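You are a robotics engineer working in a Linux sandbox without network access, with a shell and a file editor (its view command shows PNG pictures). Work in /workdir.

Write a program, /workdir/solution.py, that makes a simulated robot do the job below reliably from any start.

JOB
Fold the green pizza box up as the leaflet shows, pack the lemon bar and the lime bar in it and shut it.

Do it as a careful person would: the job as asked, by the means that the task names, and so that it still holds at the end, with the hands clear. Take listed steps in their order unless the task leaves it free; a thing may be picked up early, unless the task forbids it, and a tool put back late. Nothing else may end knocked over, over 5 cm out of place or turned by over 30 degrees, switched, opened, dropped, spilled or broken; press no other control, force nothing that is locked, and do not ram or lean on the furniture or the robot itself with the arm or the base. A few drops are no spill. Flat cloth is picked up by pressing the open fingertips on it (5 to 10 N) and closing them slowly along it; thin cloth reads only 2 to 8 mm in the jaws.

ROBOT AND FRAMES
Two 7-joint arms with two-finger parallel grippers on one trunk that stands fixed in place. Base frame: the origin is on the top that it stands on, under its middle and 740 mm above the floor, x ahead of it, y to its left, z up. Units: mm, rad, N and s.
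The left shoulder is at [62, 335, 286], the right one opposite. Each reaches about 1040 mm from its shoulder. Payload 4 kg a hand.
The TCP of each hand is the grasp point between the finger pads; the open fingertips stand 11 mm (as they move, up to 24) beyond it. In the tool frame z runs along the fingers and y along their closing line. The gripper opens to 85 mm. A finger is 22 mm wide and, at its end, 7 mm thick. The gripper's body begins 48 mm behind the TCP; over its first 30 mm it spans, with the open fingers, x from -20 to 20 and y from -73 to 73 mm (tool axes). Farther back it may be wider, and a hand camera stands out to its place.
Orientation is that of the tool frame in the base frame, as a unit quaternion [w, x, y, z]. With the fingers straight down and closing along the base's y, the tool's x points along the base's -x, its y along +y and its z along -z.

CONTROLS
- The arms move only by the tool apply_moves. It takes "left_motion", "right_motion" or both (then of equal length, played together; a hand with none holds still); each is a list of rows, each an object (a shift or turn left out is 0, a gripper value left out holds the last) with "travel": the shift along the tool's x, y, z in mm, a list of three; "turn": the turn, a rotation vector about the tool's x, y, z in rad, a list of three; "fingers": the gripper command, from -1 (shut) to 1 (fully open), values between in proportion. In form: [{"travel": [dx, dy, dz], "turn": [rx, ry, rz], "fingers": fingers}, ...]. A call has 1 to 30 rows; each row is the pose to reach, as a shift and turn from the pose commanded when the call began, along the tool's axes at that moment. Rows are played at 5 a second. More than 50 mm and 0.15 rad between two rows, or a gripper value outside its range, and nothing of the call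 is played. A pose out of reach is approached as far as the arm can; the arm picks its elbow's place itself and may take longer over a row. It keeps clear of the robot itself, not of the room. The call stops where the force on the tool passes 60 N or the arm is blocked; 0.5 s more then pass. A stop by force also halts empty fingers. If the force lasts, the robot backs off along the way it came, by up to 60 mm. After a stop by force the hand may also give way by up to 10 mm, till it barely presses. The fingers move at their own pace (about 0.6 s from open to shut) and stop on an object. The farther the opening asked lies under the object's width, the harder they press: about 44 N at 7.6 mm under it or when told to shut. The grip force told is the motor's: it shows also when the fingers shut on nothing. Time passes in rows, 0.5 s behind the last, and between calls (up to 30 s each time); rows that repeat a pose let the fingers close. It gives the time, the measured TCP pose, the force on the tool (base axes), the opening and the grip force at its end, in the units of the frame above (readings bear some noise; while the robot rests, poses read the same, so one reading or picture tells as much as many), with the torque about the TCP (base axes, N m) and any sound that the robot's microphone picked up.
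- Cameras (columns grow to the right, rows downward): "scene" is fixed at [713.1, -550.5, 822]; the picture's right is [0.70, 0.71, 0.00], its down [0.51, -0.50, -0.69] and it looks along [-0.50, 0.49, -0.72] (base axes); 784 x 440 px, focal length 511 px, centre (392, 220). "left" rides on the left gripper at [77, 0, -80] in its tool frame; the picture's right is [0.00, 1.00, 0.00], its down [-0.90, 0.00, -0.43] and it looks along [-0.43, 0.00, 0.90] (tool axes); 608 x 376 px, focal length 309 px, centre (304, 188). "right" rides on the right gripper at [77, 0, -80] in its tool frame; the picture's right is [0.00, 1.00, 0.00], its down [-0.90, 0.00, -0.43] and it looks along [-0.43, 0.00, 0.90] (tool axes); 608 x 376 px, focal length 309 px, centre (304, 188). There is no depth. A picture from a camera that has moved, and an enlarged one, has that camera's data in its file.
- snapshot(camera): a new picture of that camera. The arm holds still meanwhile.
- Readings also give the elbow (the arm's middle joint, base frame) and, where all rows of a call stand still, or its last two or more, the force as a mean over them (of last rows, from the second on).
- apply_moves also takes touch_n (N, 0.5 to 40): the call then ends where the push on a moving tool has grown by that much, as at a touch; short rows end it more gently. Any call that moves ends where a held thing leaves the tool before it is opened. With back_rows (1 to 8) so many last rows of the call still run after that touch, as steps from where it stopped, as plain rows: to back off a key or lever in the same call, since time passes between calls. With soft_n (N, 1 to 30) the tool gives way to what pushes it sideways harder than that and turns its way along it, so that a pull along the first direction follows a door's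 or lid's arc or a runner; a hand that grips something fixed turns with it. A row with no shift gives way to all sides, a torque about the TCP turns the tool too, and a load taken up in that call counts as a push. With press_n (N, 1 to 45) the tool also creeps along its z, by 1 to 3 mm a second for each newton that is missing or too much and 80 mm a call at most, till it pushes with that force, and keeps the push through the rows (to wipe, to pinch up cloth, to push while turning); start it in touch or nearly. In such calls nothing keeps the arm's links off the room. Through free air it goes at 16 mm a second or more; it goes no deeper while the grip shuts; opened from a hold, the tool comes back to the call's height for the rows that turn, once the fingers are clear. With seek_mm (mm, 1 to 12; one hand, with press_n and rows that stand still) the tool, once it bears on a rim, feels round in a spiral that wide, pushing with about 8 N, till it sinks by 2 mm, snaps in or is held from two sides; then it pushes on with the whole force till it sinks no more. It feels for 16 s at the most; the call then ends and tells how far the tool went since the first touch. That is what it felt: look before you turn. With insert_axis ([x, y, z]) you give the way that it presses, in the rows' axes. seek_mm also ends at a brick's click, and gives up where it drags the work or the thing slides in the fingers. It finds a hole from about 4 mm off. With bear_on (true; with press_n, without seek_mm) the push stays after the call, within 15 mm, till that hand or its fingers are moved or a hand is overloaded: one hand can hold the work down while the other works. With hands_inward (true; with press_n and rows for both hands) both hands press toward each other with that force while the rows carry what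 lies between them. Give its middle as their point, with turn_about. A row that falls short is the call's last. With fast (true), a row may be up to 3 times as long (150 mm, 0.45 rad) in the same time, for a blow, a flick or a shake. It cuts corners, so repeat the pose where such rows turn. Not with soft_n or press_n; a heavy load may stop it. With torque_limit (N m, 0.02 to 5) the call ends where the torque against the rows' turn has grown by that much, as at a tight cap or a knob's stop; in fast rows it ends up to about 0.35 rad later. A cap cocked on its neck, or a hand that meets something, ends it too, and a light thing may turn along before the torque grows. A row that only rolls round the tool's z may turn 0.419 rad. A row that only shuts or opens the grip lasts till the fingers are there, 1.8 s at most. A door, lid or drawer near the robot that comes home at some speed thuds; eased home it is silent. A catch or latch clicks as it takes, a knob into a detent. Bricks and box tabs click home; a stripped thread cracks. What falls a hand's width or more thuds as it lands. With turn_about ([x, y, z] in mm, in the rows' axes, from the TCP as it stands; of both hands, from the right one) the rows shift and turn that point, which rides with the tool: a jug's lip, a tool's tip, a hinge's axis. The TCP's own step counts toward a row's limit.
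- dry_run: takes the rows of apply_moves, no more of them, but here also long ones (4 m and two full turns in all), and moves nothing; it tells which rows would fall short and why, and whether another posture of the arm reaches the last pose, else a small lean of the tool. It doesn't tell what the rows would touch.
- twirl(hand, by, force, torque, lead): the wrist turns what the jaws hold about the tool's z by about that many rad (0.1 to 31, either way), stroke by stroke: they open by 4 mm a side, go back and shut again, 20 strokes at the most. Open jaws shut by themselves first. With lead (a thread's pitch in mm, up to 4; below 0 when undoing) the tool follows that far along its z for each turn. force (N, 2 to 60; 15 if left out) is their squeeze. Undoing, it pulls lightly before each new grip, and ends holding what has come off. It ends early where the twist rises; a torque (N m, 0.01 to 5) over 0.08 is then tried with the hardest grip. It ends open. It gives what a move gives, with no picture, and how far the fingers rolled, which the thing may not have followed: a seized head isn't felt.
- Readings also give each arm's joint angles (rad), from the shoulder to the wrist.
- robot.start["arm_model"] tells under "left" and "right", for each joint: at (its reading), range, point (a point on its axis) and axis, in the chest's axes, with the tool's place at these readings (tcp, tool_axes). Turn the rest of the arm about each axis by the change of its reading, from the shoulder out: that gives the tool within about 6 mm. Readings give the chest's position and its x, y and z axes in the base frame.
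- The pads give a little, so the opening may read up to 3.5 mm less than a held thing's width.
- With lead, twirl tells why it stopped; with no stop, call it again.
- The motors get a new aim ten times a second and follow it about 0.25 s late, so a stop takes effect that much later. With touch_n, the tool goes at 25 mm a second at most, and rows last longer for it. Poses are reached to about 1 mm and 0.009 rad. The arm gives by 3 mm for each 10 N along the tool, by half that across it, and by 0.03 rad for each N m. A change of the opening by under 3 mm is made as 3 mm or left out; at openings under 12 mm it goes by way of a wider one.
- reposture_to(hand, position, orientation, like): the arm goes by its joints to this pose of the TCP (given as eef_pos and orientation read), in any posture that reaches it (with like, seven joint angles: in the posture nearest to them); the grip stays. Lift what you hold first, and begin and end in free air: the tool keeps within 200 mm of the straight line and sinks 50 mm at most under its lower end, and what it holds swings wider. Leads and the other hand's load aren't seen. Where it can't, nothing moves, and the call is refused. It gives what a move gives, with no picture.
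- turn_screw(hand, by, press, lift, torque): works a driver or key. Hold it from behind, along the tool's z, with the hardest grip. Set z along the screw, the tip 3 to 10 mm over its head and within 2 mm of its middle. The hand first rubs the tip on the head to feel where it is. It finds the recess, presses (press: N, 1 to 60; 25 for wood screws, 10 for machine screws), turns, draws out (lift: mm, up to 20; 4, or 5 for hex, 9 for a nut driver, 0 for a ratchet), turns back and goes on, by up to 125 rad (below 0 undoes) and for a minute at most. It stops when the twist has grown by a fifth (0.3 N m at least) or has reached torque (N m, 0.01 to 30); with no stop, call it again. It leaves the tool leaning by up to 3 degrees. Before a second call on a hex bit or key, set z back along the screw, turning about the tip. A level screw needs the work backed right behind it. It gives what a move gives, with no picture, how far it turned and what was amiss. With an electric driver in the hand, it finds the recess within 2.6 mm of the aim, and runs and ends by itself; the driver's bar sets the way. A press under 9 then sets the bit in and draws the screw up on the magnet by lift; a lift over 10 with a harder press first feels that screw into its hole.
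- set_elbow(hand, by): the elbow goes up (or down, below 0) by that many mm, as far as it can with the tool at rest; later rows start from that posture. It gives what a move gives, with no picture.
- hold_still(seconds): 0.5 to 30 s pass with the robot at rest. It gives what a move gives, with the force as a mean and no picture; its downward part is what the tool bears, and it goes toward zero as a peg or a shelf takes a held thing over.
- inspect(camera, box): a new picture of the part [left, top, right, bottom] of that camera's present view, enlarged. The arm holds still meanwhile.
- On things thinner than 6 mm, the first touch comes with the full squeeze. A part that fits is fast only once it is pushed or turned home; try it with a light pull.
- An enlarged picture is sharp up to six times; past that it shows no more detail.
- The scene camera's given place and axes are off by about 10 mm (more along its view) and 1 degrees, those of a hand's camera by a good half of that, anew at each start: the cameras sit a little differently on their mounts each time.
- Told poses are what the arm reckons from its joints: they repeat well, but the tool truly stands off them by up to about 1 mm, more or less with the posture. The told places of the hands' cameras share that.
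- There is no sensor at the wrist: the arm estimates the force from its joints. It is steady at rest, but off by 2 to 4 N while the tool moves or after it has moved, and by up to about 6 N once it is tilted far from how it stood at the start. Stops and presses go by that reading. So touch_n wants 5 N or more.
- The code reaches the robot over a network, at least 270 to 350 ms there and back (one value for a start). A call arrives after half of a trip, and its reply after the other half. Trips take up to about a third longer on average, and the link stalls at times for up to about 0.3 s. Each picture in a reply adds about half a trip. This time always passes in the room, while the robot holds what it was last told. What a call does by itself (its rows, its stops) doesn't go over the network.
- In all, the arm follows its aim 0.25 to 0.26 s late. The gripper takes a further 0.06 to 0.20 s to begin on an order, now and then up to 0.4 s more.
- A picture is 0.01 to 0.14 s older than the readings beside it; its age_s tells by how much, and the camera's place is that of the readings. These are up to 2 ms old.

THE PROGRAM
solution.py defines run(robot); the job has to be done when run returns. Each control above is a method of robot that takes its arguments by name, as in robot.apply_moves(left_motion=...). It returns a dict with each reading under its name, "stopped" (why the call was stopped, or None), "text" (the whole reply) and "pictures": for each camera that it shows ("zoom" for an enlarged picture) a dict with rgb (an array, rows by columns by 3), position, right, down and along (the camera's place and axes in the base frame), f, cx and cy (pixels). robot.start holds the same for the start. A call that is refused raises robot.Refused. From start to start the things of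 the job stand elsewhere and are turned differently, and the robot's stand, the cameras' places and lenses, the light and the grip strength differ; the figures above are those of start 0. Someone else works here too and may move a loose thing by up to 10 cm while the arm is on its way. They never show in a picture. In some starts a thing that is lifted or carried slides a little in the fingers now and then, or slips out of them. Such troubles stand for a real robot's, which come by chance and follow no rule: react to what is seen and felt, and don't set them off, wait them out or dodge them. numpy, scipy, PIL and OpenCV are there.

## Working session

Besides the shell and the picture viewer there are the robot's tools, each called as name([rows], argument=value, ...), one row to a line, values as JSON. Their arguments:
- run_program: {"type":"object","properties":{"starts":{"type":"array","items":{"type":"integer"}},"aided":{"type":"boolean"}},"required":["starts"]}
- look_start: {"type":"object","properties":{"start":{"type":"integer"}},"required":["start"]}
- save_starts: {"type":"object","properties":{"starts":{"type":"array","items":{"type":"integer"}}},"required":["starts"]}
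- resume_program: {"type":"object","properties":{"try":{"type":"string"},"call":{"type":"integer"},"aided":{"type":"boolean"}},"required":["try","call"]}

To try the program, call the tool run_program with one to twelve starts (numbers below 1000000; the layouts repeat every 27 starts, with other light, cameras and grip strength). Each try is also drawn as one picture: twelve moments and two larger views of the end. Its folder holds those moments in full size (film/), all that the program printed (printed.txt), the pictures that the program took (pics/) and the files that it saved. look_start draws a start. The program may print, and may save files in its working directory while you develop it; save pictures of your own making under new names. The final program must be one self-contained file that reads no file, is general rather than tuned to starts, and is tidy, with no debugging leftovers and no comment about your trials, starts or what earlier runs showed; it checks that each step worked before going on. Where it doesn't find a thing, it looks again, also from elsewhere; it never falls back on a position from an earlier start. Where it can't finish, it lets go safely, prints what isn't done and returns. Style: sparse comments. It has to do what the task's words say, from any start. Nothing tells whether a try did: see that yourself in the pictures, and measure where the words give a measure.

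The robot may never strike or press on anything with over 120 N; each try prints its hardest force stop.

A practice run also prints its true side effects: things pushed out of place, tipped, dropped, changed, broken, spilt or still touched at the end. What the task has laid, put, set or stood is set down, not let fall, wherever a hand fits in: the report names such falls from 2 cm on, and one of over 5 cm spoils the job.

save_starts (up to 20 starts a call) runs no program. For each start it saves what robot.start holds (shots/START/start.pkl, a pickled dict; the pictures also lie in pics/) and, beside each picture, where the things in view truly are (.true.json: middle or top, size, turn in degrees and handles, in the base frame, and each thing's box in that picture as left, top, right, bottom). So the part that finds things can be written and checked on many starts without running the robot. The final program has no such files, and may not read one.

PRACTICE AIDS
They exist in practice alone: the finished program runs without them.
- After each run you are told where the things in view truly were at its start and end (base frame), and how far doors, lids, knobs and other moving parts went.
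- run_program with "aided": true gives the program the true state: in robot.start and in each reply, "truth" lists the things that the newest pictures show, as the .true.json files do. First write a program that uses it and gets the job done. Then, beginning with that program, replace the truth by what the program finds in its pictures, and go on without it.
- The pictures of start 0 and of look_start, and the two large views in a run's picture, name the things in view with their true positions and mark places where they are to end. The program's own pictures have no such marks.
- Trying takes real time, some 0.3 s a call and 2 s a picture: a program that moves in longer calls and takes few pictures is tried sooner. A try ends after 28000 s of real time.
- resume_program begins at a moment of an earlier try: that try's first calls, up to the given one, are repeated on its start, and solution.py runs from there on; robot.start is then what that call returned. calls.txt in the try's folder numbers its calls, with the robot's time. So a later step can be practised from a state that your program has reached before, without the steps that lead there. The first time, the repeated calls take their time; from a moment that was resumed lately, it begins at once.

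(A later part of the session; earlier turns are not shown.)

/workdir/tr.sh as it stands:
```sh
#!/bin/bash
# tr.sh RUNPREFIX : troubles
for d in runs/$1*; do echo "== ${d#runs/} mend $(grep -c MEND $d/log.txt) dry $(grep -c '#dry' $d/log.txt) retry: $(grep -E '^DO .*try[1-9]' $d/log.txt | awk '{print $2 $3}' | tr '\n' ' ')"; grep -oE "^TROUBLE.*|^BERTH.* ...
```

run_program(starts=[124,125,100,140,115,110,123,131,108,138], aided=true)

```text
start 124: the program ran to its end; ended at 1346 s after 741 calls; force stops 0; side effects: none; picture: runs/094_start124/film.png
truly, at the start (base frame, mm): green pizza box middle [48.0, 151.0, 2.0], turned 2.0 degrees; lemon bar middle [58.0, -177.0, 10.0], turned 4.0 degrees; green pizza box inside top [48.0, 152.0, 3.0], turned 2.0 degrees; lime bar middle [263.0, -208.0, 10.0], turned -58.0 degrees; leaflet middle [357.0, 196.0, 133.0], turned -87.0 degrees; loaf tin middle [445.0, -230.0, 35.0], turned -84.0 degrees; green pizza box right front ear middle [154.0, 46.0, 2.0], turned to -0.0 degrees (shut 90.0, open 0.0); green pizza box right side middle [151.0, 154.0, 2.0], turned to -0.0 degrees (shut 90.0, open 0.0); green pizza box right back ear middle [147.0, 261.0, 2.0], turned to 0.0 degrees (shut 90.0, open 0.0)
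truly, at the end (base frame, mm): green pizza box middle [179.0, -54.0, 2.0], turned 12.0 degrees; green pizza box lid middle [178.0, -50.0, 50.0], turned to 91.2 degrees (shut 90.0, open 0.0); green pizza box right lid wing middle [250.0, -37.0, 31.0], turned to 87.9 degrees (shut 90.0, open 0.0); green pizza box right side middle [254.0, -38.0, 27.0], turned to 89.8 degrees (shut 90.0, open 0.0); green pizza box wall top middle [195.0, -131.0, 53.0], turned to 79.5 degrees (shut 90.0, open 0.0); green pizza box back wall middle [163.0, 26.0, 27.0], turned to 90.5 degrees (shut 90.0, open 0.0); green pizza box inner wall middle [194.0, -127.0, 29.0], turned to 99.5 degrees (shut 90.0, open 0.0); green pizza box front wall middle [196.0, -134.0, 27.0], turned to 89.5 degrees (shut 90.0, open 0.0); green pizza box left lid wing middle [108.0, -67.0, 31.0], turned to 88.1 degrees (shut 90.0, open 0.0); green pizza box left side middle [105.0, -69.0, 27.0], turned to 91.1 degrees (shut 90.0, open 0.0); leaflet middle [357.0, 196.0, 133.0], turned -87.0 degrees; loaf tin middle [445.0, -230.0, 35.0], turned -84.0 degrees
truly, parts that move: green pizza box right front ear turns from 90 (shut) to 0 (open) degrees: -0 at the start, -62.6 to 159.1 on the way, 89.6 at the end; green pizza box right side turns from 90 (shut) to 0 (open) degrees: -0 at the start, -0.1 to 156 on the way, 89.8 at the end; green pizza box right back ear turns from 90 (shut) to 0 (open) degrees: 0 at the start, -62.6 to 158.2 on the way, 90.7 at the end; green pizza box back wall turns from 90 (shut) to 0 (open) degrees: -0 at the start, -2.5 to 90.5 on the way, 90.5 at the end; green pizza box front wall turns from 90 (shut) to 0 (open) degrees: -0 at the start, -0.2 to 90 on the way, 89.5 at the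 end; green pizza box right lid wing turns from 90 (shut) to 0 (open) degrees: 0 at the start, -0.1 to 102 on the way, 87.9 at the end; green pizza box wall top turns from 90 (shut) to 0 (open) degrees: -0 at the start, -0.1 to 80.6 on the way, 79.5 at the end; green pizza box inner wall turns from 90 (shut) to 0 (open) degrees: 0 at the start, 0 to 108.5 on the way, 99.5 at the end
The box is folded, holds both bars and is shut.

start 125: the program ran to its end; ended at 953 s after 501 calls; force stops 0; side effects: none; picture: runs/094_start125/film.png
truly, at the start (base frame, mm): green pizza box middle [187.0, 111.0, 2.0], turned -3.0 degrees; lemon bar middle [45.0, -147.0, 10.0], turned 51.0 degrees; green pizza box inside top [188.0, 112.0, 3.0], turned -3.0 degrees; lime bar middle [212.0, -126.0, 10.0], turned 83.0 degrees; leaflet middle [428.0, 165.0, 133.0], turned -89.0 degrees; loaf tin middle [445.0, -230.0, 35.0], turned -84.0 degrees; green pizza box right back ear middle [294.0, 212.0, 2.0], turned to 0.0 degrees (shut 90.0, open 0.0); green pizza box right side middle [289.0, 106.0, 2.0], turned to -0.0 degrees (shut 90.0, open 0.0); green pizza box right lid wing middle [289.0, 319.0, 2.0], turned to 0.0 degrees (shut 90.0, open 0.0); green pizza box right front ear middle [284.0, -2.0, 2.0], turned to -0.0 degrees (shut 90.0, open 0.0); green pizza box back wall middle [193.0, 218.0, 2.0], turned to -0.0 degrees (shut 90.0, open 0.0); green pizza box lid middle [198.0, 320.0, 2.0], turned to 0.0 degrees (shut 90.0, open 0.0); green pizza box inner wall middle [179.0, -54.0, 2.0], turned to 0.0 degrees (shut 90.0, open 0.0); green pizza box front wall middle [182.0, 4.0, 2.0], turned to -0.0 degrees (shut 90.0, open 0.0); green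 pizza box wall top middle [181.0, -25.0, 2.0], turned to -0.0 degrees (shut 90.0, open 0.0); green pizza box lid flap middle [202.0, 417.0, 2.0], turned to 0.0 degrees (shut 90.0, open 0.0)
truly, at the end (base frame, mm): green pizza box middle [179.0, -95.0, 2.0], turned 0.0 degrees; green pizza box inside top [179.0, -94.0, 3.0], turned 0.0 degrees; green pizza box lid middle [179.0, -91.0, 51.0], turned to 90.7 degrees (shut 90.0, open 0.0); green pizza box back wall middle [179.0, -14.0, 27.0], turned to 90.6 degrees (shut 90.0, open 0.0); green pizza box left lid wing middle [106.0, -94.0, 31.0], turned to 87.9 degrees (shut 90.0, open 0.0); green pizza box right lid wing middle [252.0, -93.0, 31.0], turned to 88.0 degrees (shut 90.0, open 0.0); green pizza box left side middle [102.0, -96.0, 27.0], turned to 89.5 degrees (shut 90.0, open 0.0); green pizza box right side middle [255.0, -95.0, 27.0], turned to 90.1 degrees (shut 90.0, open 0.0); green pizza box wall top middle [179.0, -174.0, 53.0], turned to 79.8 degrees (shut 90.0, open 0.0); green pizza box inner wall middle [179.0, -170.0, 29.0], turned to 99.2 degrees (shut 90.0, open 0.0); green pizza box front wall middle [179.0, -177.0, 27.0], turned to 89.5 degrees (shut 90.0, open 0.0); green pizza box right front ear middle [227.0, -174.0, 27.0], turned to 89.6 degrees (shut 90.0, open 0.0); loaf tin middle [445.0, -230.0, 35.0], turned -84.0 degrees; leaflet middle [428.0, 165.0, 133.0], turned -89.0 degrees
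truly, parts that move: green pizza box right back ear turns from 90 (shut) to 0 (open) degrees: 0 at the start, -68 to 162.6 on the way, 93.2 at the end; green pizza box right side turns from 90 (shut) to 0 (open) degrees: -0 at the start, -0.1 to 157.6 on the way, 90.1 at the end; green pizza box right lid wing turns from 90 (shut) to 0 (open) degrees: 0 at the start, -0.1 to 103 on the way, 88 at the end; green pizza box right front ear turns from 90 (shut) to 0 (open) degrees: -0 at the start, -68.1 to 154.3 on the way, 89.6 at the end; green pizza box back wall turns from 90 (shut) to 0 (open) degrees: -0 at the start, -4.2 to 90.6 on the way, 90.6 at the end; green pizza box lid turns from 90 (shut) to 0 (open) degrees: 0 at the start, -0.7 to 90.7 on the way, 90.7 at the end; green pizza box inner wall turns from 90 (shut) to 0 (open) degrees: 0 at the start, 0 to 111.6 on the way, 99.2 at the end; green pizza box front wall turns from 90 (shut) to 0 (open) degrees: -0 at the start, -0.1 to 90.5 on the way, 89.5 at the end
The box is folded, holds both bars and is shut.

start 100: the program ran to its end; ended at 1126 s after 595 calls; force stops 0; side effects: none; picture: runs/094_start100/film.png
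truly, at the start (base frame, mm): green pizza box middle [161.0, 138.0, 2.0], turned -3.0 degrees; lemon bar middle [216.0, -281.0, 10.0], turned 22.0 degrees; green pizza box inside top [161.0, 139.0, 3.0], turned -3.0 degrees; lime bar middle [42.0, -147.0, 10.0], turned 68.0 degrees; leaflet middle [430.0, 244.0, 133.0], turned -93.0 degrees; green pizza box right front ear middle [256.0, 24.0, 2.0], turned to -0.0 degrees (shut 90.0, open 0.0); green pizza box right side middle [263.0, 131.0, 2.0], turned to -0.0 degrees (shut 90.0, open 0.0); loaf tin middle [495.0, -280.0, 35.0], turned -84.0 degrees; green pizza box right back ear middle [269.0, 238.0, 2.0], turned to 0.0 degrees (shut 90.0, open 0.0); green pizza box front wall middle [154.0, 30.0, 2.0], turned to -0.0 degrees (shut 90.0, open 0.0); green pizza box wall top middle [153.0, 2.0, 2.0], turned to -0.0 degrees (shut 90.0, open 0.0); green pizza box inner wall middle [151.0, -27.0, 2.0], turned to 0.0 degrees (shut 90.0, open 0.0); green pizza box back wall middle [167.0, 245.0, 2.0], turned to -0.0 degrees (shut 90.0, open 0.0); green pizza box right lid wing middle [265.0, 344.0, 2.0], turned to 0.0 degrees (shut 90.0, open 0.0); green pizza box left front ear middle [53.0, 36.0, 2.0], turned to -0.0 degrees (shut 90.0, open 0.0); green pizza box left side middle [59.0, 144.0, 2.0], turned to -0.0 degrees (shut 90.0, open 0.0)
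truly, at the end (base frame, mm): green pizza box inside top [193.0, -43.0, 3.0], turned 13.0 degrees; green pizza box lid middle [193.0, -40.0, 50.0], turned to 91.3 degrees (shut 90.0, open 0.0); green pizza box wall top middle [211.0, -121.0, 53.0], turned to 79.4 degrees (shut 90.0, open 0.0); green pizza box back wall middle [176.0, 35.0, 27.0], turned to 90.5 degrees (shut 90.0, open 0.0); green pizza box left lid wing middle [122.0, -59.0, 30.0], turned to 88.1 degrees (shut 90.0, open 0.0); green pizza box left side middle [119.0, -61.0, 27.0], turned to 90.7 degrees (shut 90.0, open 0.0); green pizza box right lid wing middle [264.0, -27.0, 30.0], turned to 88.0 degrees (shut 90.0, open 0.0); green pizza box right side middle [269.0, -28.0, 27.0], turned to 89.8 degrees (shut 90.0, open 0.0); green pizza box lid flap middle [208.0, -110.0, 27.0], turned to 101.2 degrees (shut 90.0, open 0.0); green pizza box inner wall middle [210.0, -118.0, 29.0], turned to 99.6 degrees (shut 90.0, open 0.0); green pizza box front wall middle [211.0, -125.0, 27.0], turned to 89.5 degrees (shut 90.0, open 0.0); green pizza box right front ear middle [257.0, -111.0, 27.0], turned to 89.6 degrees (shut 90.0, open 0.0); loaf tin middle [495.0, -280.0, 35.0], turned -84.0 degrees; leaflet middle [430.0, 244.0, 133.0], turned -93.0 degrees
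truly, parts that move: green pizza box right front ear turns from 90 (shut) to 0 (open) degrees: -0 at the start, -71.1 to 151.5 on the way, 89.6 at the end; green pizza box right side turns from 90 (shut) to 0 (open) degrees: -0 at the start, -0.1 to 158.6 on the way, 89.8 at the end; green pizza box right back ear turns from 90 (shut) to 0 (open) degrees: 0 at the start, -71.1 to 159.4 on the way, 91.1 at the end; green pizza box front wall turns from 90 (shut) to 0 (open) degrees: -0 at the start, -0.2 to 90 on the way, 89.5 at the end; green pizza box wall top turns from 90 (shut) to 0 (open) degrees: -0 at the start, -0 to 81.1 on the way, 79.4 at the end; green pizza box inner wall turns from 90 (shut) to 0 (open) degrees: 0 at the start, 0 to 107.3 on the way, 99.6 at the end; green pizza box back wall turns from 90 (shut) to 0 (open) degrees: -0 at the start, -3.8 to 90.5 on the way, 90.5 at the end; green pizza box right lid wing turns from 90 (shut) to 0 (open) degrees: 0 at the start, -0.1 to 107.4 on the way, 88 at the end
The box is folded, holds both bars and is shut.

start 140: the program ran to its end; ended at 1277 s after 652 calls; force stops 0; side effects: none; picture: runs/094_start140/film.png
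truly, at the start (base frame, mm): green pizza box middle [50.0, 179.0, 2.0], turned 5.0 degrees; lemon bar middle [18.0, -181.0, 10.0], turned 175.0 degrees; lime bar middle [272.0, -172.0, 10.0], turned 82.0 degrees; leaflet middle [343.0, 240.0, 133.0], turned -86.0 degrees; loaf tin middle [445.0, -230.0, 35.0], turned -84.0 degrees; green pizza box right side middle [152.0, 187.0, 2.0], turned to -0.0 degrees (shut 90.0, open 0.0); green pizza box right front ear middle [161.0, 80.0, 2.0], turned to -0.0 degrees (shut 90.0, open 0.0); green pizza box right back ear middle [143.0, 294.0, 2.0], turned to 0.0 degrees (shut 90.0, open 0.0)
truly, at the end (base frame, mm): green pizza box inside top [181.0, -72.0, 3.0], turned 12.0 degrees; green pizza box lid middle [180.0, -70.0, 50.0], turned to 91.2 degrees (shut 90.0, open 0.0); green pizza box left lid wing middle [110.0, -87.0, 31.0], turned to 88.0 degrees (shut 90.0, open 0.0); green pizza box right lid wing middle [252.0, -57.0, 31.0], turned to 88.0 degrees (shut 90.0, open 0.0); green pizza box left side middle [106.0, -89.0, 27.0], turned to 89.9 degrees (shut 90.0, open 0.0); green pizza box right side middle [256.0, -58.0, 27.0], turned to 89.9 degrees (shut 90.0, open 0.0); green pizza box back wall middle [165.0, 6.0, 27.0], turned to 90.5 degrees (shut 90.0, open 0.0); green pizza box wall top middle [197.0, -151.0, 53.0], turned to 79.2 degrees (shut 90.0, open 0.0); green pizza box lid flap middle [195.0, -140.0, 28.0], turned to 99.2 degrees (shut 90.0, open 0.0); green pizza box inner wall middle [196.0, -147.0, 29.0], turned to 99.8 degrees (shut 90.0, open 0.0); green pizza box front wall middle [198.0, -154.0, 27.0], turned to 89.6 degrees (shut 90.0, open 0.0); loaf tin middle [445.0, -231.0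, 35.0], turned -84.0 degrees; leaflet middle [343.0, 240.0, 133.0], turned -86.0 degrees
truly, parts that move: green pizza box right side turns from 90 (shut) to 0 (open) degrees: -0 at the start, -0.1 to 157.1 on the way, 89.9 at the end; green pizza box right front ear turns from 90 (shut) to 0 (open) degrees: -0 at the start, -65.8 to 159.8 on the way, 89.6 at the end; green pizza box right back ear turns from 90 (shut) to 0 (open) degrees: 0 at the start, -66 to 161.2 on the way, 92.5 at the end; green pizza box front wall turns from 90 (shut) to 0 (open) degrees: -0 at the start, -0.2 to 90.5 on the way, 89.6 at the end; green pizza box back wall turns from 90 (shut) to 0 (open) degrees: -0 at the start, -2.8 to 90.5 on the way, 90.5 at the end; green pizza box inner wall turns from 90 (shut) to 0 (open) degrees: 0 at the start, 0 to 109 on the way, 99.8 at the end; green pizza box wall top turns from 90 (shut) to 0 (open) degrees: -0 at the start, -0.1 to 80.2 on the way, 79.2 at the end; green pizza box right lid wing turns from 90 (shut) to 0 (open) degrees: 0 at the start, -0.1 to 105.2 on the way, 88 at the end
The box is folded, holds both bars and is shut.

start 115: the program ran to its end; ended at 1017 s after 546 calls; force stops 0; side effects: none; picture: runs/094_start115/film.png
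truly, at the start (base frame, mm): green pizza box middle [101.0, -161.0, 2.0], turned -172.0 degrees; lemon bar middle [104.0, 98.0, 10.0], turned 91.0 degrees; green pizza box inside top [101.0, -163.0, 3.0], turned -172.0 degrees; lime bar middle [70.0, 198.0, 10.0], turned 117.0 degrees; green pizza box left lid wing middle [220.0, -360.0, 2.0], turned to 0.0 degrees (shut 90.0, open 0.0)
truly, at the end (base frame, mm): green pizza box inside top [165.0, 115.0, 3.0], turned -168.0 degrees; green pizza box lid middle [165.0, 113.0, 50.0], turned to 91.4 degrees (shut 90.0, open 0.0); green pizza box back wall middle [181.0, 37.0, 27.0], turned to 90.5 degrees (shut 90.0, open 0.0); green pizza box right lid wing middle [94.0, 101.0, 30.0], turned to 87.9 degrees (shut 90.0, open 0.0); green pizza box left lid wing middle [236.0, 130.0, 30.0], turned to 88.0 degrees (shut 90.0, open 0.0); green pizza box right side middle [89.0, 102.0, 27.0], turned to 89.8 degrees (shut 90.0, open 0.0); green pizza box left side middle [239.0, 132.0, 27.0], turned to 90.2 degrees (shut 90.0, open 0.0); green pizza box wall top middle [149.0, 194.0, 53.0], turned to 79.4 degrees (shut 90.0, open 0.0); green pizza box inner wall middle [149.0, 190.0, 29.0], turned to 99.7 degrees (shut 90.0, open 0.0); green pizza box front wall middle [148.0, 197.0, 27.0], turned to 89.5 degrees (shut 90.0, open 0.0); green pizza box right front ear middle [102.0, 184.0, 27.0], turned to 89.6 degrees (shut 90.0, open 0.0)
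truly, parts that move: green pizza box left lid wing turns from 90 (shut) to 0 (open) degrees: 0 at the start, -0.1 to 104.4 on the way, 88 at the end; green pizza box inner wall turns from 90 (shut) to 0 (open) degrees: 0 at the start, 0 to 113.6 on the way, 99.7 at the end; green pizza box left side turns from 90 (shut) to 0 (open) degrees: -0 at the start, -0 to 154.9 on the way, 90.2 at the end; green pizza box left back ear turns from 90 (shut) to 0 (open) degrees: 0 at the start, -58.9 to 158.2 on the way, 90.4 at the end; green pizza box back wall turns from 90 (shut) to 0 (open) degrees: -0 at the start, -3.4 to 90.5 on the way, 90.5 at the end; green pizza box left front ear turns from 90 (shut) to 0 (open) degrees: -0 at the start, -59 to 156.6 on the way, 89.6 at the end; green pizza box front wall turns from 90 (shut) to 0 (open) degrees: -0 at the start, -0 to 90.5 on the way, 89.5 at the end; green pizza box right side turns from 90 (shut) to 0 (open) degrees: -0 at the start, -0 to 151.8 on the way, 89.8 at the end
The box is folded, holds both bars and is shut.

start 110: the program ran to its end; ended at 910 s after 592 calls; force stops 0; side effects: none; picture: runs/094_start110/film.png
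truly, at the start (base frame, mm): green pizza box middle [166.0, 53.0, 2.0], turned -17.0 degrees; lemon bar middle [26.0, -195.0, 10.0], turned 34.0 degrees; green pizza box inside top [166.0, 55.0, 3.0], turned -17.0 degrees; lime bar middle [173.0, -292.0, 10.0], turned -170.0 degrees; leaflet middle [440.0, 133.0, 133.0], turned -93.0 degrees; loaf tin middle [495.0, -280.0, 35.0], turned -84.0 degrees; green pizza box right side middle [264.0, 24.0, 2.0], turned to -0.0 degrees (shut 90.0, open 0.0); green pizza box right back ear middle [294.0, 127.0, 2.0], turned to 0.0 degrees (shut 90.0, open 0.0)
truly, at the end (base frame, mm): green pizza box middle [198.0, -112.0, 2.0], turned 0.0 degrees; lemon bar middle [-11.0, -271.0, 10.0], turned 23.0 degrees; green pizza box inside top [198.0, -110.0, 3.0], turned 0.0 degrees; lime bar middle [173.0, -292.0, 10.0], turned -170.0 degrees; green pizza box wall top middle [198.0, -190.0, 53.0], turned to 79.0 degrees (shut 90.0, open 0.0); green pizza box front wall middle [198.0, -194.0, 27.0], turned to 89.6 degrees (shut 90.0, open 0.0); green pizza box inner wall middle [198.0, -187.0, 29.0], turned to 100.0 degrees (shut 90.0, open 0.0); green pizza box right side middle [274.0, -112.0, 27.0], turned to 91.4 degrees (shut 90.0, open 0.0); green pizza box right lid wing middle [280.0, 59.0, 99.0], turned to 57.8 degrees (shut 90.0, open 0.0); green pizza box lid flap middle [197.0, 109.0, 146.0], turned to 101.7 degrees (shut 90.0, open 0.0); green pizza box right back ear middle [245.0, -34.0, 26.0], turned to 91.5 degrees (shut 90.0, open 0.0); green pizza box lid middle [197.0, 67.0, 84.0], turned to 0.0 degrees (shut 90.0, open 0.0); green pizza box left side middle [121.0, -112.0, 27.0], turned to 89.5 degrees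 (shut 90.0, open 0.0); green pizza box left lid wing middle [115.0, 59.0, 99.0], turned to 58.7 degrees (shut 90.0, open 0.0); green pizza box left back ear middle [149.0, -34.0, 27.0], turned to 89.6 degrees (shut 90.0, open 0.0); green pizza box back wall middle [197.0, -11.0, 18.0], turned to 40.2 degrees (shut 90.0, open 0.0)
truly, parts that move: green pizza box right side turns from 90 (shut) to 0 (open) degrees: -0 at the start, -0 to 157.6 on the way, 91.4 at the end; green pizza box right back ear turns from 90 (shut) to 0 (open) degrees: 0 at the start, -67.7 to 160.3 on the way, 91.5 at the end; green pizza box back wall turns from 90 (shut) to 0 (open) degrees: -0 at the start, -4 to 40.2 on the way, 40.2 at the end; green pizza box left back ear turns from 90 (shut) to 0 (open) degrees: 0 at the start, -59.6 to 155.5 on the way, 89.6 at the end; green pizza box lid turns from 90 (shut) to 0 (open) degrees: 0 at the start, -0.7 to 10.5 on the way, 0 at the end; green pizza box left lid wing turns from 90 (shut) to 0 (open) degrees: 0 at the start, -0.1 to 102.5 on the way, 58.7 at the end; green pizza box left side turns from 90 (shut) to 0 (open) degrees: -0 at the start, -0 to 155.1 on the way, 89.5 at the end; green pizza box right lid wing turns from 90 (shut) to 0 (open) degrees: 0 at the start, -0.1 to 101.3 on the way, 57.8 at the end
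Stopped: packing the bars does not work
Not done: packing the bars, bringing the lid down, shutting the lid

start 123: the program ran to its end; ended at 816 s after 425 calls; force stops 1, the hardest at 63 N; side effects: none; picture: runs/094_start123/film.png
truly, at the start (base frame, mm): green pizza box middle [217.0, 118.0, 2.0], turned 17.0 degrees; lemon bar middle [22.0, -172.0, 10.0], turned -178.0 degrees; green pizza box inside top [216.0, 120.0, 3.0], turned 17.0 degrees; lime bar middle [317.0, -205.0, 10.0], turned 129.0 degrees; leaflet middle [467.0, 216.0, 133.0], turned -87.0 degrees; loaf tin middle [495.0, -280.0, 35.0], turned -84.0 degrees; green pizza box right side middle [315.0, 148.0, 2.0], turned to -0.0 degrees (shut 90.0, open 0.0); green pizza box right back ear middle [284.0, 250.0, 2.0], turned to 0.0 degrees (shut 90.0, open 0.0); green pizza box right front ear middle [346.0, 45.0, 2.0], turned to -0.0 degrees (shut 90.0, open 0.0); green pizza box right lid wing middle [243.0, 348.0, 2.0], turned to 0.0 degrees (shut 90.0, open 0.0); green pizza box back wall middle [186.0, 221.0, 2.0], turned to -0.0 degrees (shut 90.0, open 0.0); green pizza box front wall middle [248.0, 15.0, 2.0], turned to -0.0 degrees (shut 90.0, open 0.0); green pizza box wall top middle [256.0, -12.0, 2.0], turned to -0.0 degrees (shut 90.0, open 0.0); green pizza box inner wall middle [264.0, -40.0, 2.0], turned to 0.0 degrees (shut 90.0, open 0.0); green pizza box lid middle [156.0, 318.0, 2.0], turned to 0.0 degrees (shut 90.0, open 0.0); green pizza box left side middle [119.0, 89.0, 2.0], turned to -0.0 degrees (shut 90.0, open 0.0)
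truly, at the end (base frame, mm): green pizza box inside top [164.0, -142.0, 3.0], turned -8.0 degrees; green pizza box lid middle [165.0, -139.0, 50.0], turned to 91.2 degrees (shut 90.0, open 0.0); green pizza box back wall middle [176.0, -63.0, 27.0], turned to 90.5 degrees (shut 90.0, open 0.0); green pizza box right lid wing middle [236.0, -152.0, 31.0], turned to 88.0 degrees (shut 90.0, open 0.0); green pizza box right side middle [240.0, -154.0, 27.0], turned to 90.1 degrees (shut 90.0, open 0.0); green pizza box left lid wing middle [92.0, -131.0, 31.0], turned to 87.9 degrees (shut 90.0, open 0.0); green pizza box left side middle [88.0, -132.0, 27.0], turned to 89.4 degrees (shut 90.0, open 0.0); green pizza box wall top middle [153.0, -221.0, 53.0], turned to 79.8 degrees (shut 90.0, open 0.0); green pizza box inner wall middle [153.0, -217.0, 29.0], turned to 99.2 degrees (shut 90.0, open 0.0); green pizza box front wall middle [152.0, -224.0, 27.0], turned to 89.5 degrees (shut 90.0, open 0.0); loaf tin middle [495.0, -280.0, 35.0], turned -84.0 degrees; leaflet middle [467.0, 216.0, 133.0], turned -87.0 degrees
truly, parts that move: green pizza box right side turns from 90 (shut) to 0 (open) degrees: -0 at the start, -0.1 to 158.3 on the way, 90.1 at the end; green pizza box right back ear turns from 90 (shut) to 0 (open) degrees: 0 at the start, -67.7 to 163.3 on the way, 93.4 at the end; green pizza box right front ear turns from 90 (shut) to 0 (open) degrees: -0 at the start, -70 to 156.8 on the way, 89.6 at the end; green pizza box right lid wing turns from 90 (shut) to 0 (open) degrees: 0 at the start, -0.1 to 109.2 on the way, 88 at the end; green pizza box back wall turns from 90 (shut) to 0 (open) degrees: -0 at the start, -3.6 to 90.5 on the way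, 90.5 at the end; green pizza box front wall turns from 90 (shut) to 0 (open) degrees: -0 at the start, -0.2 to 90 on the way, 89.5 at the end; green pizza box wall top turns from 90 (shut) to 0 (open) degrees: -0 at the start, -0.1 to 81.7 on the way, 79.8 at the end; green pizza box inner wall turns from 90 (shut) to 0 (open) degrees: 0 at the start, 0 to 106.7 on the way, 99.2 at the end
The box is folded, holds both bars and is shut.

start 131: the program ran to its end; ended at 979 s after 490 calls; force stops 0; side effects: none; picture: runs/094_start131/film.png
truly, at the start (base frame, mm): green pizza box middle [179.0, 78.0, 2.0], turned 36.0 degrees; lemon bar middle [-1.0, -163.0, 10.0], turned 154.0 degrees; green pizza box inside top [178.0, 79.0, 3.0], turned 36.0 degrees; lime bar middle [140.0, -189.0, 10.0], turned 177.0 degrees; leaflet middle [477.0, 81.0, 133.0], turned -91.0 degrees; green pizza box right front ear middle [324.0, 50.0, 2.0], turned to -0.0 degrees (shut 90.0, open 0.0); green pizza box inner wall middle [275.0, -56.0, 2.0], turned to 0.0 degrees (shut 90.0, open 0.0); green pizza box wall top middle [258.0, -33.0, 2.0], turned to -0.0 degrees (shut 90.0, open 0.0); green pizza box front wall middle [241.0, -10.0, 2.0], turned to -0.0 degrees (shut 90.0, open 0.0); green pizza box right side middle [262.0, 137.0, 2.0], turned to -0.0 degrees (shut 90.0, open 0.0); green pizza box left front ear middle [158.0, -69.0, 2.0], turned to -0.0 degrees (shut 90.0, open 0.0); loaf tin middle [495.0, -280.0, 35.0], turned -84.0 degrees; green pizza box left side middle [96.0, 18.0, 2.0], turned to -0.0 degrees (shut 90.0, open 0.0); green pizza box right back ear middle [200.0, 224.0, 2.0], turned to 0.0 degrees (shut 90.0, open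 0.0); green pizza box back wall middle [116.0, 165.0, 2.0], turned to -0.0 degrees (shut 90.0, open 0.0); green pizza box left back ear middle [34.0, 105.0, 2.0], turned to 0.0 degrees (shut 90.0, open 0.0)
truly, at the end (base frame, mm): green pizza box inside top [216.0, -72.0, 3.0], turned -1.0 degrees; green pizza box right lid wing middle [289.0, -74.0, 30.0], turned to 88.0 degrees (shut 90.0, open 0.0); green pizza box lid middle [217.0, -70.0, 50.0], turned to 91.3 degrees (shut 90.0, open 0.0); green pizza box right side middle [293.0, -76.0, 27.0], turned to 90.2 degrees (shut 90.0, open 0.0); green pizza box wall top middle [215.0, -153.0, 53.0], turned to 79.5 degrees (shut 90.0, open 0.0); green pizza box back wall middle [218.0, 7.0, 27.0], turned to 90.5 degrees (shut 90.0, open 0.0); green pizza box lid flap middle [215.0, -141.0, 27.0], turned to 101.1 degrees (shut 90.0, open 0.0); green pizza box inner wall middle [215.0, -149.0, 29.0], turned to 99.6 degrees (shut 90.0, open 0.0); green pizza box front wall middle [215.0, -156.0, 27.0], turned to 89.5 degrees (shut 90.0, open 0.0); leaflet middle [477.0, 81.0, 133.0], turned -91.0 degrees; green pizza box left lid wing middle [144.0, -71.0, 30.0], turned to 88.0 degrees (shut 90.0, open 0.0); green pizza box left side middle [140.0, -72.0, 27.0], turned to 90.3 degrees (shut 90.0, open 0.0); loaf tin middle [495.0, -280.0, 35.0], turned -84.0 degrees
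truly, parts that move: green pizza box right front ear turns from 90 (shut) to 0 (open) degrees: -0 at the start, -69.8 to 158 on the way, 89.6 at the end; green pizza box inner wall turns from 90 (shut) to 0 (open) degrees: 0 at the start, 0 to 112.4 on the way, 99.6 at the end; green pizza box wall top turns from 90 (shut) to 0 (open) degrees: -0 at the start, -0.4 to 80.2 on the way, 79.5 at the end; green pizza box front wall turns from 90 (shut) to 0 (open) degrees: -0 at the start, -0.2 to 90.1 on the way, 89.5 at the end; green pizza box right side turns from 90 (shut) to 0 (open) degrees: -0 at the start, -0.1 to 158.2 on the way, 90.2 at the end; green pizza box left front ear turns from 90 (shut) to 0 (open) degrees: -0 at the start, -66.3 to 156.3 on the way, 89.6 at the end; green pizza box left side turns from 90 (shut) to 0 (open) degrees: -0 at the start, -0.1 to 157.2 on the way, 90.3 at the end; green pizza box right back ear turns from 90 (shut) to 0 (open) degrees: 0 at the start, -69.7 to 155.5 on the way, 90 at the end
The box is folded, holds both bars and is shut.

start 108: the program ran to its end; ended at 760 s after 393 calls; force stops 0; side effects: none; picture: runs/094_start108/film.png
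truly, at the start (base frame, mm): green pizza box middle [149.0, -112.0, 2.0], turned -168.0 degrees; lemon bar middle [288.0, 205.0, 10.0], turned -160.0 degrees; green pizza box inside top [150.0, -113.0, 3.0], turned -168.0 degrees; lime bar middle [45.0, 204.0, 10.0], turned -53.0 degrees; green pizza box left side middle [249.0, -91.0, 2.0], turned to -0.0 degrees (shut 90.0, open 0.0); green pizza box left front ear middle [228.0, 14.0, 2.0], turned to -0.0 degrees (shut 90.0, open 0.0); green pizza box left back ear middle [271.0, -195.0, 2.0], turned to 0.0 degrees (shut 90.0, open 0.0); green lolly mould middle [590.0, 784.0, 39.0], turned 0.0 degrees; green pizza box front wall middle [128.0, -6.0, 2.0], turned to -0.0 degrees (shut 90.0, open 0.0); purple lolly mould middle [515.0, 824.0, 39.0], turned 0.0 degrees; green pizza box wall top middle [122.0, 22.0, 2.0], turned to -0.0 degrees (shut 90.0, open 0.0); green pizza box inner wall middle [116.0, 50.0, 2.0], turned to 0.0 degrees (shut 90.0, open 0.0); green pizza box back wall middle [171.0, -217.0, 2.0], turned to -0.0 degrees (shut 90.0, open 0.0); green pizza box left lid wing middle [282.0, -301.0, 2.0], turned to 0.0 degrees (shut 90.0, open 0.0)
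truly, at the end (base frame, mm): green pizza box inside top [302.0, 28.0, 3.0], turned 167.0 degrees; green pizza box lid middle [302.0, 25.0, 50.0], turned to 91.3 degrees (shut 90.0, open 0.0); green pizza box back wall middle [285.0, -50.0, 27.0], turned to 90.5 degrees (shut 90.0, open 0.0); green pizza box left lid wing middle [373.0, 12.0, 30.0], turned to 88.0 degrees (shut 90.0, open 0.0); green pizza box left side middle [377.0, 13.0, 27.0], turned to 89.9 degrees (shut 90.0, open 0.0); green pizza box right lid wing middle [231.0, 43.0, 30.0], turned to 88.0 degrees (shut 90.0, open 0.0); green pizza box wall top middle [320.0, 106.0, 53.0], turned to 80.0 degrees (shut 90.0, open 0.0); green pizza box right side middle [228.0, 46.0, 27.0], turned to 90.5 degrees (shut 90.0, open 0.0); green pizza box lid flap middle [317.0, 95.0, 27.0], turned to 101.1 degrees (shut 90.0, open 0.0); green pizza box inner wall middle [319.0, 102.0, 29.0], turned to 99.1 degrees (shut 90.0, open 0.0); green pizza box front wall middle [321.0, 109.0, 27.0], turned to 89.5 degrees (shut 90.0, open 0.0)
truly, parts that move: green pizza box left side turns from 90 (shut) to 0 (open) degrees: -0 at the start, -0.1 to 157.7 on the way, 89.9 at the end; green pizza box left front ear turns from 90 (shut) to 0 (open) degrees: -0 at the start, -68.2 to 159.3 on the way, 89.6 at the end; green pizza box left back ear turns from 90 (shut) to 0 (open) degrees: 0 at the start, -68.2 to 158.8 on the way, 90.6 at the end; green pizza box front wall turns from 90 (shut) to 0 (open) degrees: -0 at the start, -0.2 to 90.5 on the way, 89.5 at the end; green pizza box wall top turns from 90 (shut) to 0 (open) degrees: -0 at the start, -0.1 to 80.4 on the way, 80 at the end; green pizza box inner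 wall turns from 90 (shut) to 0 (open) degrees: 0 at the start, 0 to 111.8 on the way, 99.1 at the end; green pizza box back wall turns from 90 (shut) to 0 (open) degrees: -0 at the start, -3 to 90.5 on the way, 90.5 at the end; green pizza box left lid wing turns from 90 (shut) to 0 (open) degrees: 0 at the start, -0.1 to 105 on the way, 88 at the end
The box is folded, holds both bars and is shut.

start 138: the program ran to its end; ended at 766 s after 411 calls; force stops 0; side effects: none; picture: runs/094_start138/film.png
truly, at the start (base frame, mm): green pizza box middle [203.0, -124.0, 2.0], turned -158.0 degrees; lemon bar middle [236.0, 179.0, 10.0], turned -165.0 degrees; green pizza box inside top [203.0, -126.0, 3.0], turned -158.0 degrees; lime bar middle [-1.0, 116.0, 10.0], turned -96.0 degrees; green pizza box left back ear middle [337.0, -185.0, 2.0], turned to 0.0 degrees (shut 90.0, open 0.0); green pizza box left lid wing middle [368.0, -286.0, 2.0], turned to 0.0 degrees (shut 90.0, open 0.0); green pizza box left front ear middle [256.0, 14.0, 2.0], turned to -0.0 degrees (shut 90.0, open 0.0); green pizza box left side middle [297.0, -86.0, 2.0], turned to -0.0 degrees (shut 90.0, open 0.0); green pizza box back wall middle [243.0, -224.0, 2.0], turned to -0.0 degrees (shut 90.0, open 0.0); green pizza box lid middle [282.0, -318.0, 2.0], turned to -0.0 degrees (shut 90.0, open 0.0); green pizza box inner wall middle [140.0, 28.0, 2.0], turned to -0.0 degrees (shut 90.0, open 0.0); green pizza box lid flap middle [318.0, -408.0, 2.0], turned to 0.0 degrees (shut 90.0, open 0.0); green pizza box wall top middle [151.0, 2.0, 2.0], turned to -0.0 degrees (shut 90.0, open 0.0); green pizza box front wall middle [162.0, -25.0, 2.0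], turned to -0.0 degrees (shut 90.0, open 0.0); green pizza box right back ear middle [148.0, -262.0, 2.0], turned to 0.0 degrees (shut 90.0, open 0.0); green pizza box right lid wing middle [198.0, -356.0, 2.0], turned to 0.0 degrees (shut 90.0, open 0.0)
truly, at the end (base frame, mm): green pizza box middle [213.0, 95.0, 2.0], turned 179.0 degrees; green pizza box inside top [213.0, 93.0, 3.0], turned 179.0 degrees; green pizza box lid middle [213.0, 90.0, 50.0], turned to 91.7 degrees (shut 90.0, open 0.0); green pizza box back wall middle [212.0, 13.0, 27.0], turned to 90.5 degrees (shut 90.0, open 0.0); green pizza box right lid wing middle [141.0, 94.0, 30.0], turned to 88.0 degrees (shut 90.0, open 0.0); green pizza box right side middle [137.0, 96.0, 27.0], turned to 89.8 degrees (shut 90.0, open 0.0); green pizza box wall top middle [215.0, 173.0, 53.0], turned to 80.4 degrees (shut 90.0, open 0.0); green pizza box left lid wing middle [286.0, 91.0, 30.0], turned to 88.0 degrees (shut 90.0, open 0.0); green pizza box left side middle [290.0, 93.0, 27.0], turned to 89.9 degrees (shut 90.0, open 0.0); green pizza box lid flap middle [215.0, 162.0, 26.0], turned to 101.2 degrees (shut 90.0, open 0.0); green pizza box inner wall middle [215.0, 169.0, 28.0], turned to 98.7 degrees (shut 90.0, open 0.0); green pizza box front wall middle [215.0, 177.0, 27.0], turned to 89.5 degrees (shut 90.0, open 0.0)
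truly, parts that move: green pizza box left back ear turns from 90 (shut) to 0 (open) degrees: 0 at the start, -65.4 to 158.3 on the way, 90.2 at the end; green pizza box left lid wing turns from 90 (shut) to 0 (open) degrees: 0 at the start, -0.1 to 106.2 on the way, 88 at the end; green pizza box left front ear turns from 90 (shut) to 0 (open) degrees: -0 at the start, -65.4 to 157.7 on the way, 89.6 at the end; green pizza box left side turns from 90 (shut) to 0 (open) degrees: -0 at the start, -0.1 to 156.9 on the way, 89.9 at the end; green pizza box back wall turns from 90 (shut) to 0 (open) degrees: -0 at the start, -4.1 to 90.5 on the way, 90.5 at the end; green pizza box lid turns from 90 (shut) to 0 (open) degrees: -0 at the start, -0.7 to 91.7 on the way, 91.7 at the end; green pizza box inner wall turns from 90 (shut) to 0 (open) degrees: -0 at the start, -0 to 109.4 on the way, 98.7 at the end; green pizza box lid flap turns from 90 (shut) to 0 (open) degrees: 0 at the start, -0.1 to 172 on the way, 101.2 at the end
The box is folded, holds both bars and is shut.
```

```bash
cd /workdir && rm -rf src_bak4 && cp -r src src_bak4 && ./tr.sh 094 110; n=$(grep -n "SEE RaiseBack" runs/094_start110/log.txt | head -1 | cut -d: -f1); tail -n +$n runs/094_start110/log.txt | grep -v "#dry\|MEND\|set_e\|BERTH" | head -44 | cut -c1-190
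```

```text
== 094_start100 mend 10 dry 0 retry: Folds- Folds- Eare-+ LowerLidtry1 
== 094_start108 mend 12 dry 0 retry: 
== 094_start110 mend 80 dry 72 retry: 
      1 BERTH 25
      1 BERTH 50
      1 BERTH 75
      1 TROUBLE the arms are in each other's way @fly<bring<approach<carry<h
      1 BERTH 25
      1 BERTH 50
      1 BERTH 75
      1 TROUBLE the arms are in each other's way @fly<bring<approach<carry<h
      1 BERTH 25
      1 BERTH 50
      1 BERTH 75
      1 TROUBLE the arms are in each other's way @fly<bring<approach<carry<h
== 094_start115 mend 9 dry 0 retry: 
      1 TROUBLE the lime bar is in the way @make_room<do<h<advance<work
      1 TROUBLE the lime bar is in the way @make_room<drag<h<advance<work
      1 TROUBLE the lime bar is in the way @make_room<do<h<advance<work
      5 TROUBLE the lime bar is in the way @make_room<drag<h<advance<work
== 094_start123 mend 7 dry 0 retry: LowerLidtry1 
      1 TROUBLE stopped in row 3 (right hand): the force on the tool passed its limit at 63 N (the readings are from a
== 094_start124 mend 15 dry 4 retry: Folds- 
      1 TROUBLE stopped in row 3 (left hand): the held thing left the tool; the commanded pose is now the measured one
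      1 TROUBLE stopped in row 2 (right hand): the held thing left the tool; the commanded pose is now the measured on
      1 TROUBLE stopped in row 3 (left hand): the held thing left the tool; the commanded pose is now the measured one
      2 TROUBLE there is no clear way for the hands @search<search<route<carry<h
      2 BERTH 25
== 094_start125 mend 7 dry 0 retry: 
== 094_start131 mend 8 dry 0 retry: LiftFronttry1 
== 094_start138 mend 8 dry 0 retry: 
== 094_start140 mend 18 dry 0 retry: 
      3 TROUBLE there is no clear way for the hands @search<search<route<carry<h
SEE RaiseBack back=40 err([1.  0.1 0.3]) 
CARRY lime left 1/0 (172 -292 -80)->(199 -68 0)
  #355 717s apply |l F(0 1 0) |r*5 p(207 -86 143) w0/32 F(0 1 -2) 
  #357 722s apply |l F(0 1 0) |r*18 p(245 -424 328) w0/32 F(-1 3 -1) 
  #360 728s apply |l*13 p(287 -174 401) w66/0 F(0 2 1) |r*13 p(167 -412 330) w0/33 F(0 1 -1) 
  #366 733s apply |l F(0 2 1) |r*1 p(167 -412 330) w0/32 F(0 2 -1) 
  #372 737s apply |l F(0 2 1) |r*1 p(168 -412 330) w0/33 F(-2 2 -1) 
  #378 742s apply |l F(0 2 1) |r*1 p(167 -411 330) w0/32 F(0 1 -2) 
TROUBLE the arms are in each other's way @fly<bring<approach<carry<h
  ~ (197 -110 0) sh0.64 d1.9 
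  SEE  err([-0.7  1.6  0.3]) 
CARRY lime left 1/0 (171 -290 -80)->(197 -66 0)
  #386 748s apply |l F(0 2 1) |r*1 p(167 -412 330) w0/33 F(0 2 -2) 
  #392 753s apply |l F(0 2 1) |r*1 p(168 -412 330) w0/33 F(1 2 -2) 
  #398 758s apply |l F(0 2 1) |r*1 p(167 -411 330) w0/32 F(0 2 -2) 
  #404 762s apply |l F(0 2 1) |r*1 p(167 -412 330) w0/33 F(0 2 -1) 
TROUBLE the arms are in each other's way @fly<bring<approach<carry<h
  ~ (197 -110 0) sh0.61 d1.9 
  SEE  err([-0.6  1.7  0.3]) 
CARRY lime left 1/0 (171 -290 -80)->(197 -66 0)
  #412 769s apply |l F(0 2 1) |r*1 p(167 -412 330) w0/32 F(0 2 -1) 
  #418 774s apply |l F(0 2 1) |r*1 p(167 -411 330) w0/33 F(0 2 -1) 
  #424 778s apply |l F(0 2 1) |r*1 p(167 -411 330) w0/32 F(-1 2 -1) 
  #430 783s apply |l F(0 2 1) |r*1 p(168 -411 330) w0/32 F(-1 2 -2) 
TROUBLE the arms are in each other's way @fly<bring<approach<carry<h
  ~ (197 -111 0) sh0.61 d1.9 
  SEE  err([-0.6  1.5  0.2]) 
CARRY lime left 1/0 (171 -290 -80)->(197 -67 0)
  #438 789s apply |l F(0 2 1) |r*1 p(167 -412 330) w0/33 F(0 1 -1) 
  #444 794s apply |l F(0 2 1) |r*1 p(167 -411 330) w0/32 F(0 1 -2) 
  #450 798s apply |l F(0 2 1) |r*1 p(167 -412 330) w0/33 F(0 1 -1) 
  #456 803s apply |l F(0 2 1) |r*1 p(167 -412 330) w0/32 F(0 1 -1) 
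TROUBLE the arms are in each other's way @fly<bring<approach<carry<h
  ~ (198 -110 0) sh0.60 d1.9 
  SEE  err([-0.5  1.7  0.3]) 
CARRY lime left 1/0 (171 -290 -80)->(197 -66 0)
  #464 810s apply |l F(0 2 1) |r*1 p(168 -411 330) w0/32 F(0 1 -2) 
  #470 814s apply |l F(0 2 1) |r*1 p(167 -412 330) w0/33 F(-1 2 -2) 
  #476 819s apply |l F(0 2 0) |r*1 p(166 -411 330) w0/33 F(0 1 -2) 
  #482 824s apply |l F(0 2 0) |r*1 p(167 -411 330) w0/33 F(0 1 -2) 
TROUBLE the arms are in each other's way @fly<bring<approach<carry<h
  ~ (198 -110 0) sh0.60 d1.9 
  SEE  err([-0.5  1.5  0.3]) 
CARRY lime left 1/0 (171 -290 -80)->(197 -66 0)
```

```bash
cd /workdir && n=$(grep -n "SEE RaiseBack" runs/094_start110/log.txt | head -1 | cut -d: -f1); tail -n +$n runs/094_start110/log.txt | head -24 | cut -c1-250; grep '#dry' runs/094_start110/log.txt | cut -c1-150 | sort | uniq -c | sort -rn | head -5; sed -n '/^def arm_shape/,/^def both_halves/p' src/a_geom.py | head -62; sed -n '/^def body/,/^def way_cost/p' src/e_plan.py; cat t34.py | head -40
```

```text
SEE RaiseBack back=40 err([1.  0.1 0.3]) 
CARRY lime left 1/0 (172 -292 -80)->(199 -68 0)
  #355 717s apply |l F(0 1 0) |r*5 p(207 -86 143) w0/32 F(0 1 -2) 
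  #357 722s apply |l F(0 1 0) |r*18 p(245 -424 328) w0/32 F(-1 3 -1) 
  #358 724s set_e |l F(0 1 0) |r F(-2 1 -2) right hand out of reach, approached as far as the arm can: row 1
  MEND right 138->56
  #360 728s apply |l*13 p(287 -174 401) w66/0 F(0 2 1) |r*13 p(167 -412 330) w0/33 F(0 1 -1) 
  #361 729s set_e |l F(0 1 1) |r F(0 2 -1) right hand out of reach, approached as far as the arm can: row 1
  MEND right 82->82
  #dry left hand would fall short: row 9 (row 9: the arm would meet the robot's body; short by 7.0 mm and 0.0 rad; no clear posture reaches the last pose from here; it does with the tool turned by [-0.262, -
  #363 731s set_e |l F(0 1 1) |r F(0 2 -1) right hand out of reach, approached as far as the arm can: row 1
  MEND right 82->82
  #dry left hand would fall short: row 9 (row 9: the arm would meet the robot's body; short by 7.0 mm and 0.0 rad; no clear posture reaches the last pose from here; it does with the tool turned by [-0.262, -
BERTH 25
  #366 733s apply |l F(0 2 1) |r*1 p(167 -412 330) w0/32 F(0 2 -1) 
  #367 734s set_e |l F(0 2 1) |r F(0 2 -1) right hand out of reach, approached as far as the arm can: row 1
  MEND right 82->82
  #dry left hand would fall short: row 9 (row 9: the arm would meet the robot's body; short by 7.0 mm and 0.0 rad; no clear posture reaches the last pose from here; it does with the tool turned by [-0.262, -
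  #369 736s set_e |l F(0 2 1) |r F(0 2 -1) right hand out of reach, approached as far as the arm can: row 1
  MEND right 82->82
  #dry left hand would fall short: row 9 (row 9: the arm would meet the robot's body; short by 7.0 mm and 0.0 rad; no clear posture reaches the last pose from here; it does with the tool turned by [-0.262, -
BERTH 50
  #372 737s apply |l F(0 2 1) |r*1 p(168 -412 330) w0/33 F(-2 2 -1) 
  #373 738s set_e |l F(0 2 1) |r F(-2 2 -1) right hand out of reach, approached as far as the arm can: row 1
     64   #dry left hand would fall short: row 9 (row 9: the arm would meet the robot's body; short by 7.0 mm and 0.0 rad; no clear posture reaches the last p
      8   #dry left hand would fall short: row 9 (row 9: the arm would meet the robot's body; short by 8.0 mm and 0.017 rad; no clear posture reaches the last
def arm_shape(hand, p, R):
    """Elbow and wrist with the elbow up, the roll of the last joint, and the slack to the arm's limits."""
    wrist = p - WRIST * R[..., 2]
    d = wrist - shoulder(hand)
    far, out, bearing = norm(d), norm(d[..., :2]), angle_of(d[..., 0], d[..., 1])
    bend = np.clip((UPPER_ARM ** 2 + far ** 2 - FOREARM ** 2) / (2 * UPPER_ARM * far), -1, 1)
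    rise = angle_of(out, d[..., 2]) + np.degrees(np.arccos(bend))
    elbow = shoulder(hand) + UPPER_ARM * np.stack([cos(rise) * cos(bearing), cos(rise) * sin(bearing), sin(rise)], -1)
    nod = np.degrees(np.arccos(np.clip(((wrist - elbow) * R[..., 2]).sum(-1) / FOREARM, -1, 1)))
    roll = wrap(stance(R)[0] - bearing)
    slack = np.minimum.reduce([far - 245, 725 - far, out - 90, 2 * (112 - nod), 168 - abs(roll), 2 * (168 - abs(bearing))])
    return elbow, wrist, roll, slack


def cramped(hand, p, R):
    """Whether the upper arm is upright or tipped back; on the way there the arm may twist into another posture."""
    elbow, wrist = (point[..., :2] - shoulder(hand)[:2] for point in arm_shape(hand, p, R)[:2])
    return (elbow * wrist).sum(-1) < 40 * norm(wrist)


def arm_balls(hand, elbow, wrist):
    top = shoulder(hand)
    centres = [top + (elbow - top) * k for k in (0.37, 0.58, 0.79, 1.0)] + [elbow + (wrist - elbow) * k for k in (0.25, 0.5, 0.75, 1.0)]
    return np.stack(centres, -2), np.full(8, 55.0)


def joints_for(hand, pose):
    elbow, wrist, roll, _ = arm_shape(hand, pose.p, pose.R)
    d = wrist - shoulder(hand)
    bearing = angle_of(d[0], d[1])
    out = np.array([cos(bearing), sin(bearing), 0])
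    slopes = [angle_of(v[2], v @ out) % 360 for v in (elbow - shoulder(hand), wrist - elbow, pose.R[:, 2])]
    slopes[0] = wrap(slopes[0])
    return np.radians([-SIDE[hand] * bearing, slopes[0], 0, slopes[1] - slopes[0], 0, slopes[2] - slopes[1], -SIDE[hand] * roll])


def ball_gap(a, ra, b, rb):
    return (norm(a[..., :, None, :] - b[..., None, :, :]) - ra[:, None] - rb).min((-1, -2))


def trunk_gap(P):
    """Distance from points to the mast and the arms' columns."""
    x, y, z = P[..., 0], abs(P[..., 1]), P[..., 2]
    foot = np.hypot(np.maximum(np.hypot(x + 5, y) - 48, 0), np.maximum(z - 120, 0))
    bracket = norm(np.maximum(np.stack([abs(x + 30) - 100, y - 25, abs(z - 83) - 13], -1), 0))
    k = np.clip((-0.29 * (x + 5) + 0.957 * (z - 95)), 0, 900)
    pole = norm(np.stack([x + 5 + 0.29 * k, y, z - 95 - 0.957 * k], -1)) - 30
    column = np.hypot(np.hypot(x - 60, y - 330), np.maximum(z - 286, 0)) - np.interp(z, [200, 250], [47, 58])
    return np.minimum.reduce([foot, bracket, pole, column])


# ---------------------------------------------------------------- the box
# Box frame: origin under the middle of the floor, y toward the lid. Outlines are those of the flat blank.

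CARD = 3.0
SIDE_X, END_Y, WALL, LID_X, LID_LENGTH, FLAP = 76.5, 81.5, 51.0, 72.0, 152.5, 43.0
FLAP_Y = END_Y + WALL + LID_LENGTH
BAR = np.array([109.0, 49.0, 19.0])


def both_halves(half):
def body(hand, p, R, w):
    """Balls of the hand and its arm, their radii, the slack of the joints and the roll of the last."""
    shape = hand_balls(w)
    elbow, wrist, roll, slack = arm_shape(hand, p, R)
    arm, radii = arm_balls(hand, elbow, wrist)
    return np.concatenate([p[..., None, :] + shape[:, :3] @ R.swapaxes(-1, -2), arm], -2), np.r_[shape[:, 3], radii], slack, roll


def box_gap(room, shapes, spots):
    """Room round the box at each spot; below zero also where it would hang too far over the table's edge."""
    points = np.unique(np.round(np.vstack([box_points(shape, 30, filled=False) for shape in shapes])), axis=0)
    gap = room.support(spots) - 60
    for flat in (True, False):
        chosen, at = points[(points[:, 2] < 4) == flat], np.flatnonzero(gap > -20)
        if len(chosen):
            gap[at] = np.minimum(gap[at], room.gap(place_all(chosen, spots[at]), flat).min(1, initial=99) - 5)
    return gap


def placed_all(way, spots):
    p, R = np.array([q.p for q in way.poses]), np.array([q.R for q in way.poses])
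    return place_all(p, spots), yaw(spots[:, 2])[:, None] @ R


def way_cost(room, hand, way, spots):
exec(open('stub.py').read().split('for N in map')[0])
def job_at(run,spot,angles,bars,done):
    D=pickle.load(open(f'runs/{run}/room.pkl','rb')); R=Room.__new__(Room); R.build(D['height']); R.table=D['table']
    J=Job(Stub()); J.room,J.spot,J.bars,J.angles=R,np.array(spot,float),dict(zip(BARS,np.array(bars,float))),angles
    J.plan=Plan(R,J.spot,J.order); J.plan.reckon(J.bars.values()); J.pilot=Pilot(J.arms,R); J.note_things()
    J.left=frozenset(s for st in J.order for s in st if not done(s)); J.arms.force=lambda h:np.zeros(3); return J
if __name__=='__main__':
    out=[]
    J=job_at('091_start113',(150,-26,11),{**TRAY,('wing',-1):58},[(-40,-180,120),(-60,-318,120)],lambda s:not(isinstance(s,(RaiseBack,Pack,LowerLid,PressLid)) or getattr(s,'panel',0) in ('flap',('wing',1))))
    for lee in (0,5,10):
        J.room.leeway=lee
        C=J.plan.choices(J.left,J.spot,J.bars.values(),True); print(lee,len(C),box_gap(J.room,[J.angles],J.spot[None]),[(round(c[0],1),None if c[2] is None else c[2].astype(int).tolist()) for c in C[:6]])
        print([i for i,c in enumerate(C) if c[2] is None or J.find_drag(c[2])][:10])
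    J.room.leeway=0; J.work=None
    def go(J):
        J.survey=lambda:None; del out[:]
        try: Job.work(J)
        except Trouble as t: print('STOP',t)
        print(' '.join(out))
    go(J)
    J=job_at('091_start115',(166,88,204),LID_READY,[(-59,221,90),(70,198,27)],lambda s:not(isinstance(s,(RaiseBack,Pack,LowerLid,PressLid)))); go(J)
```

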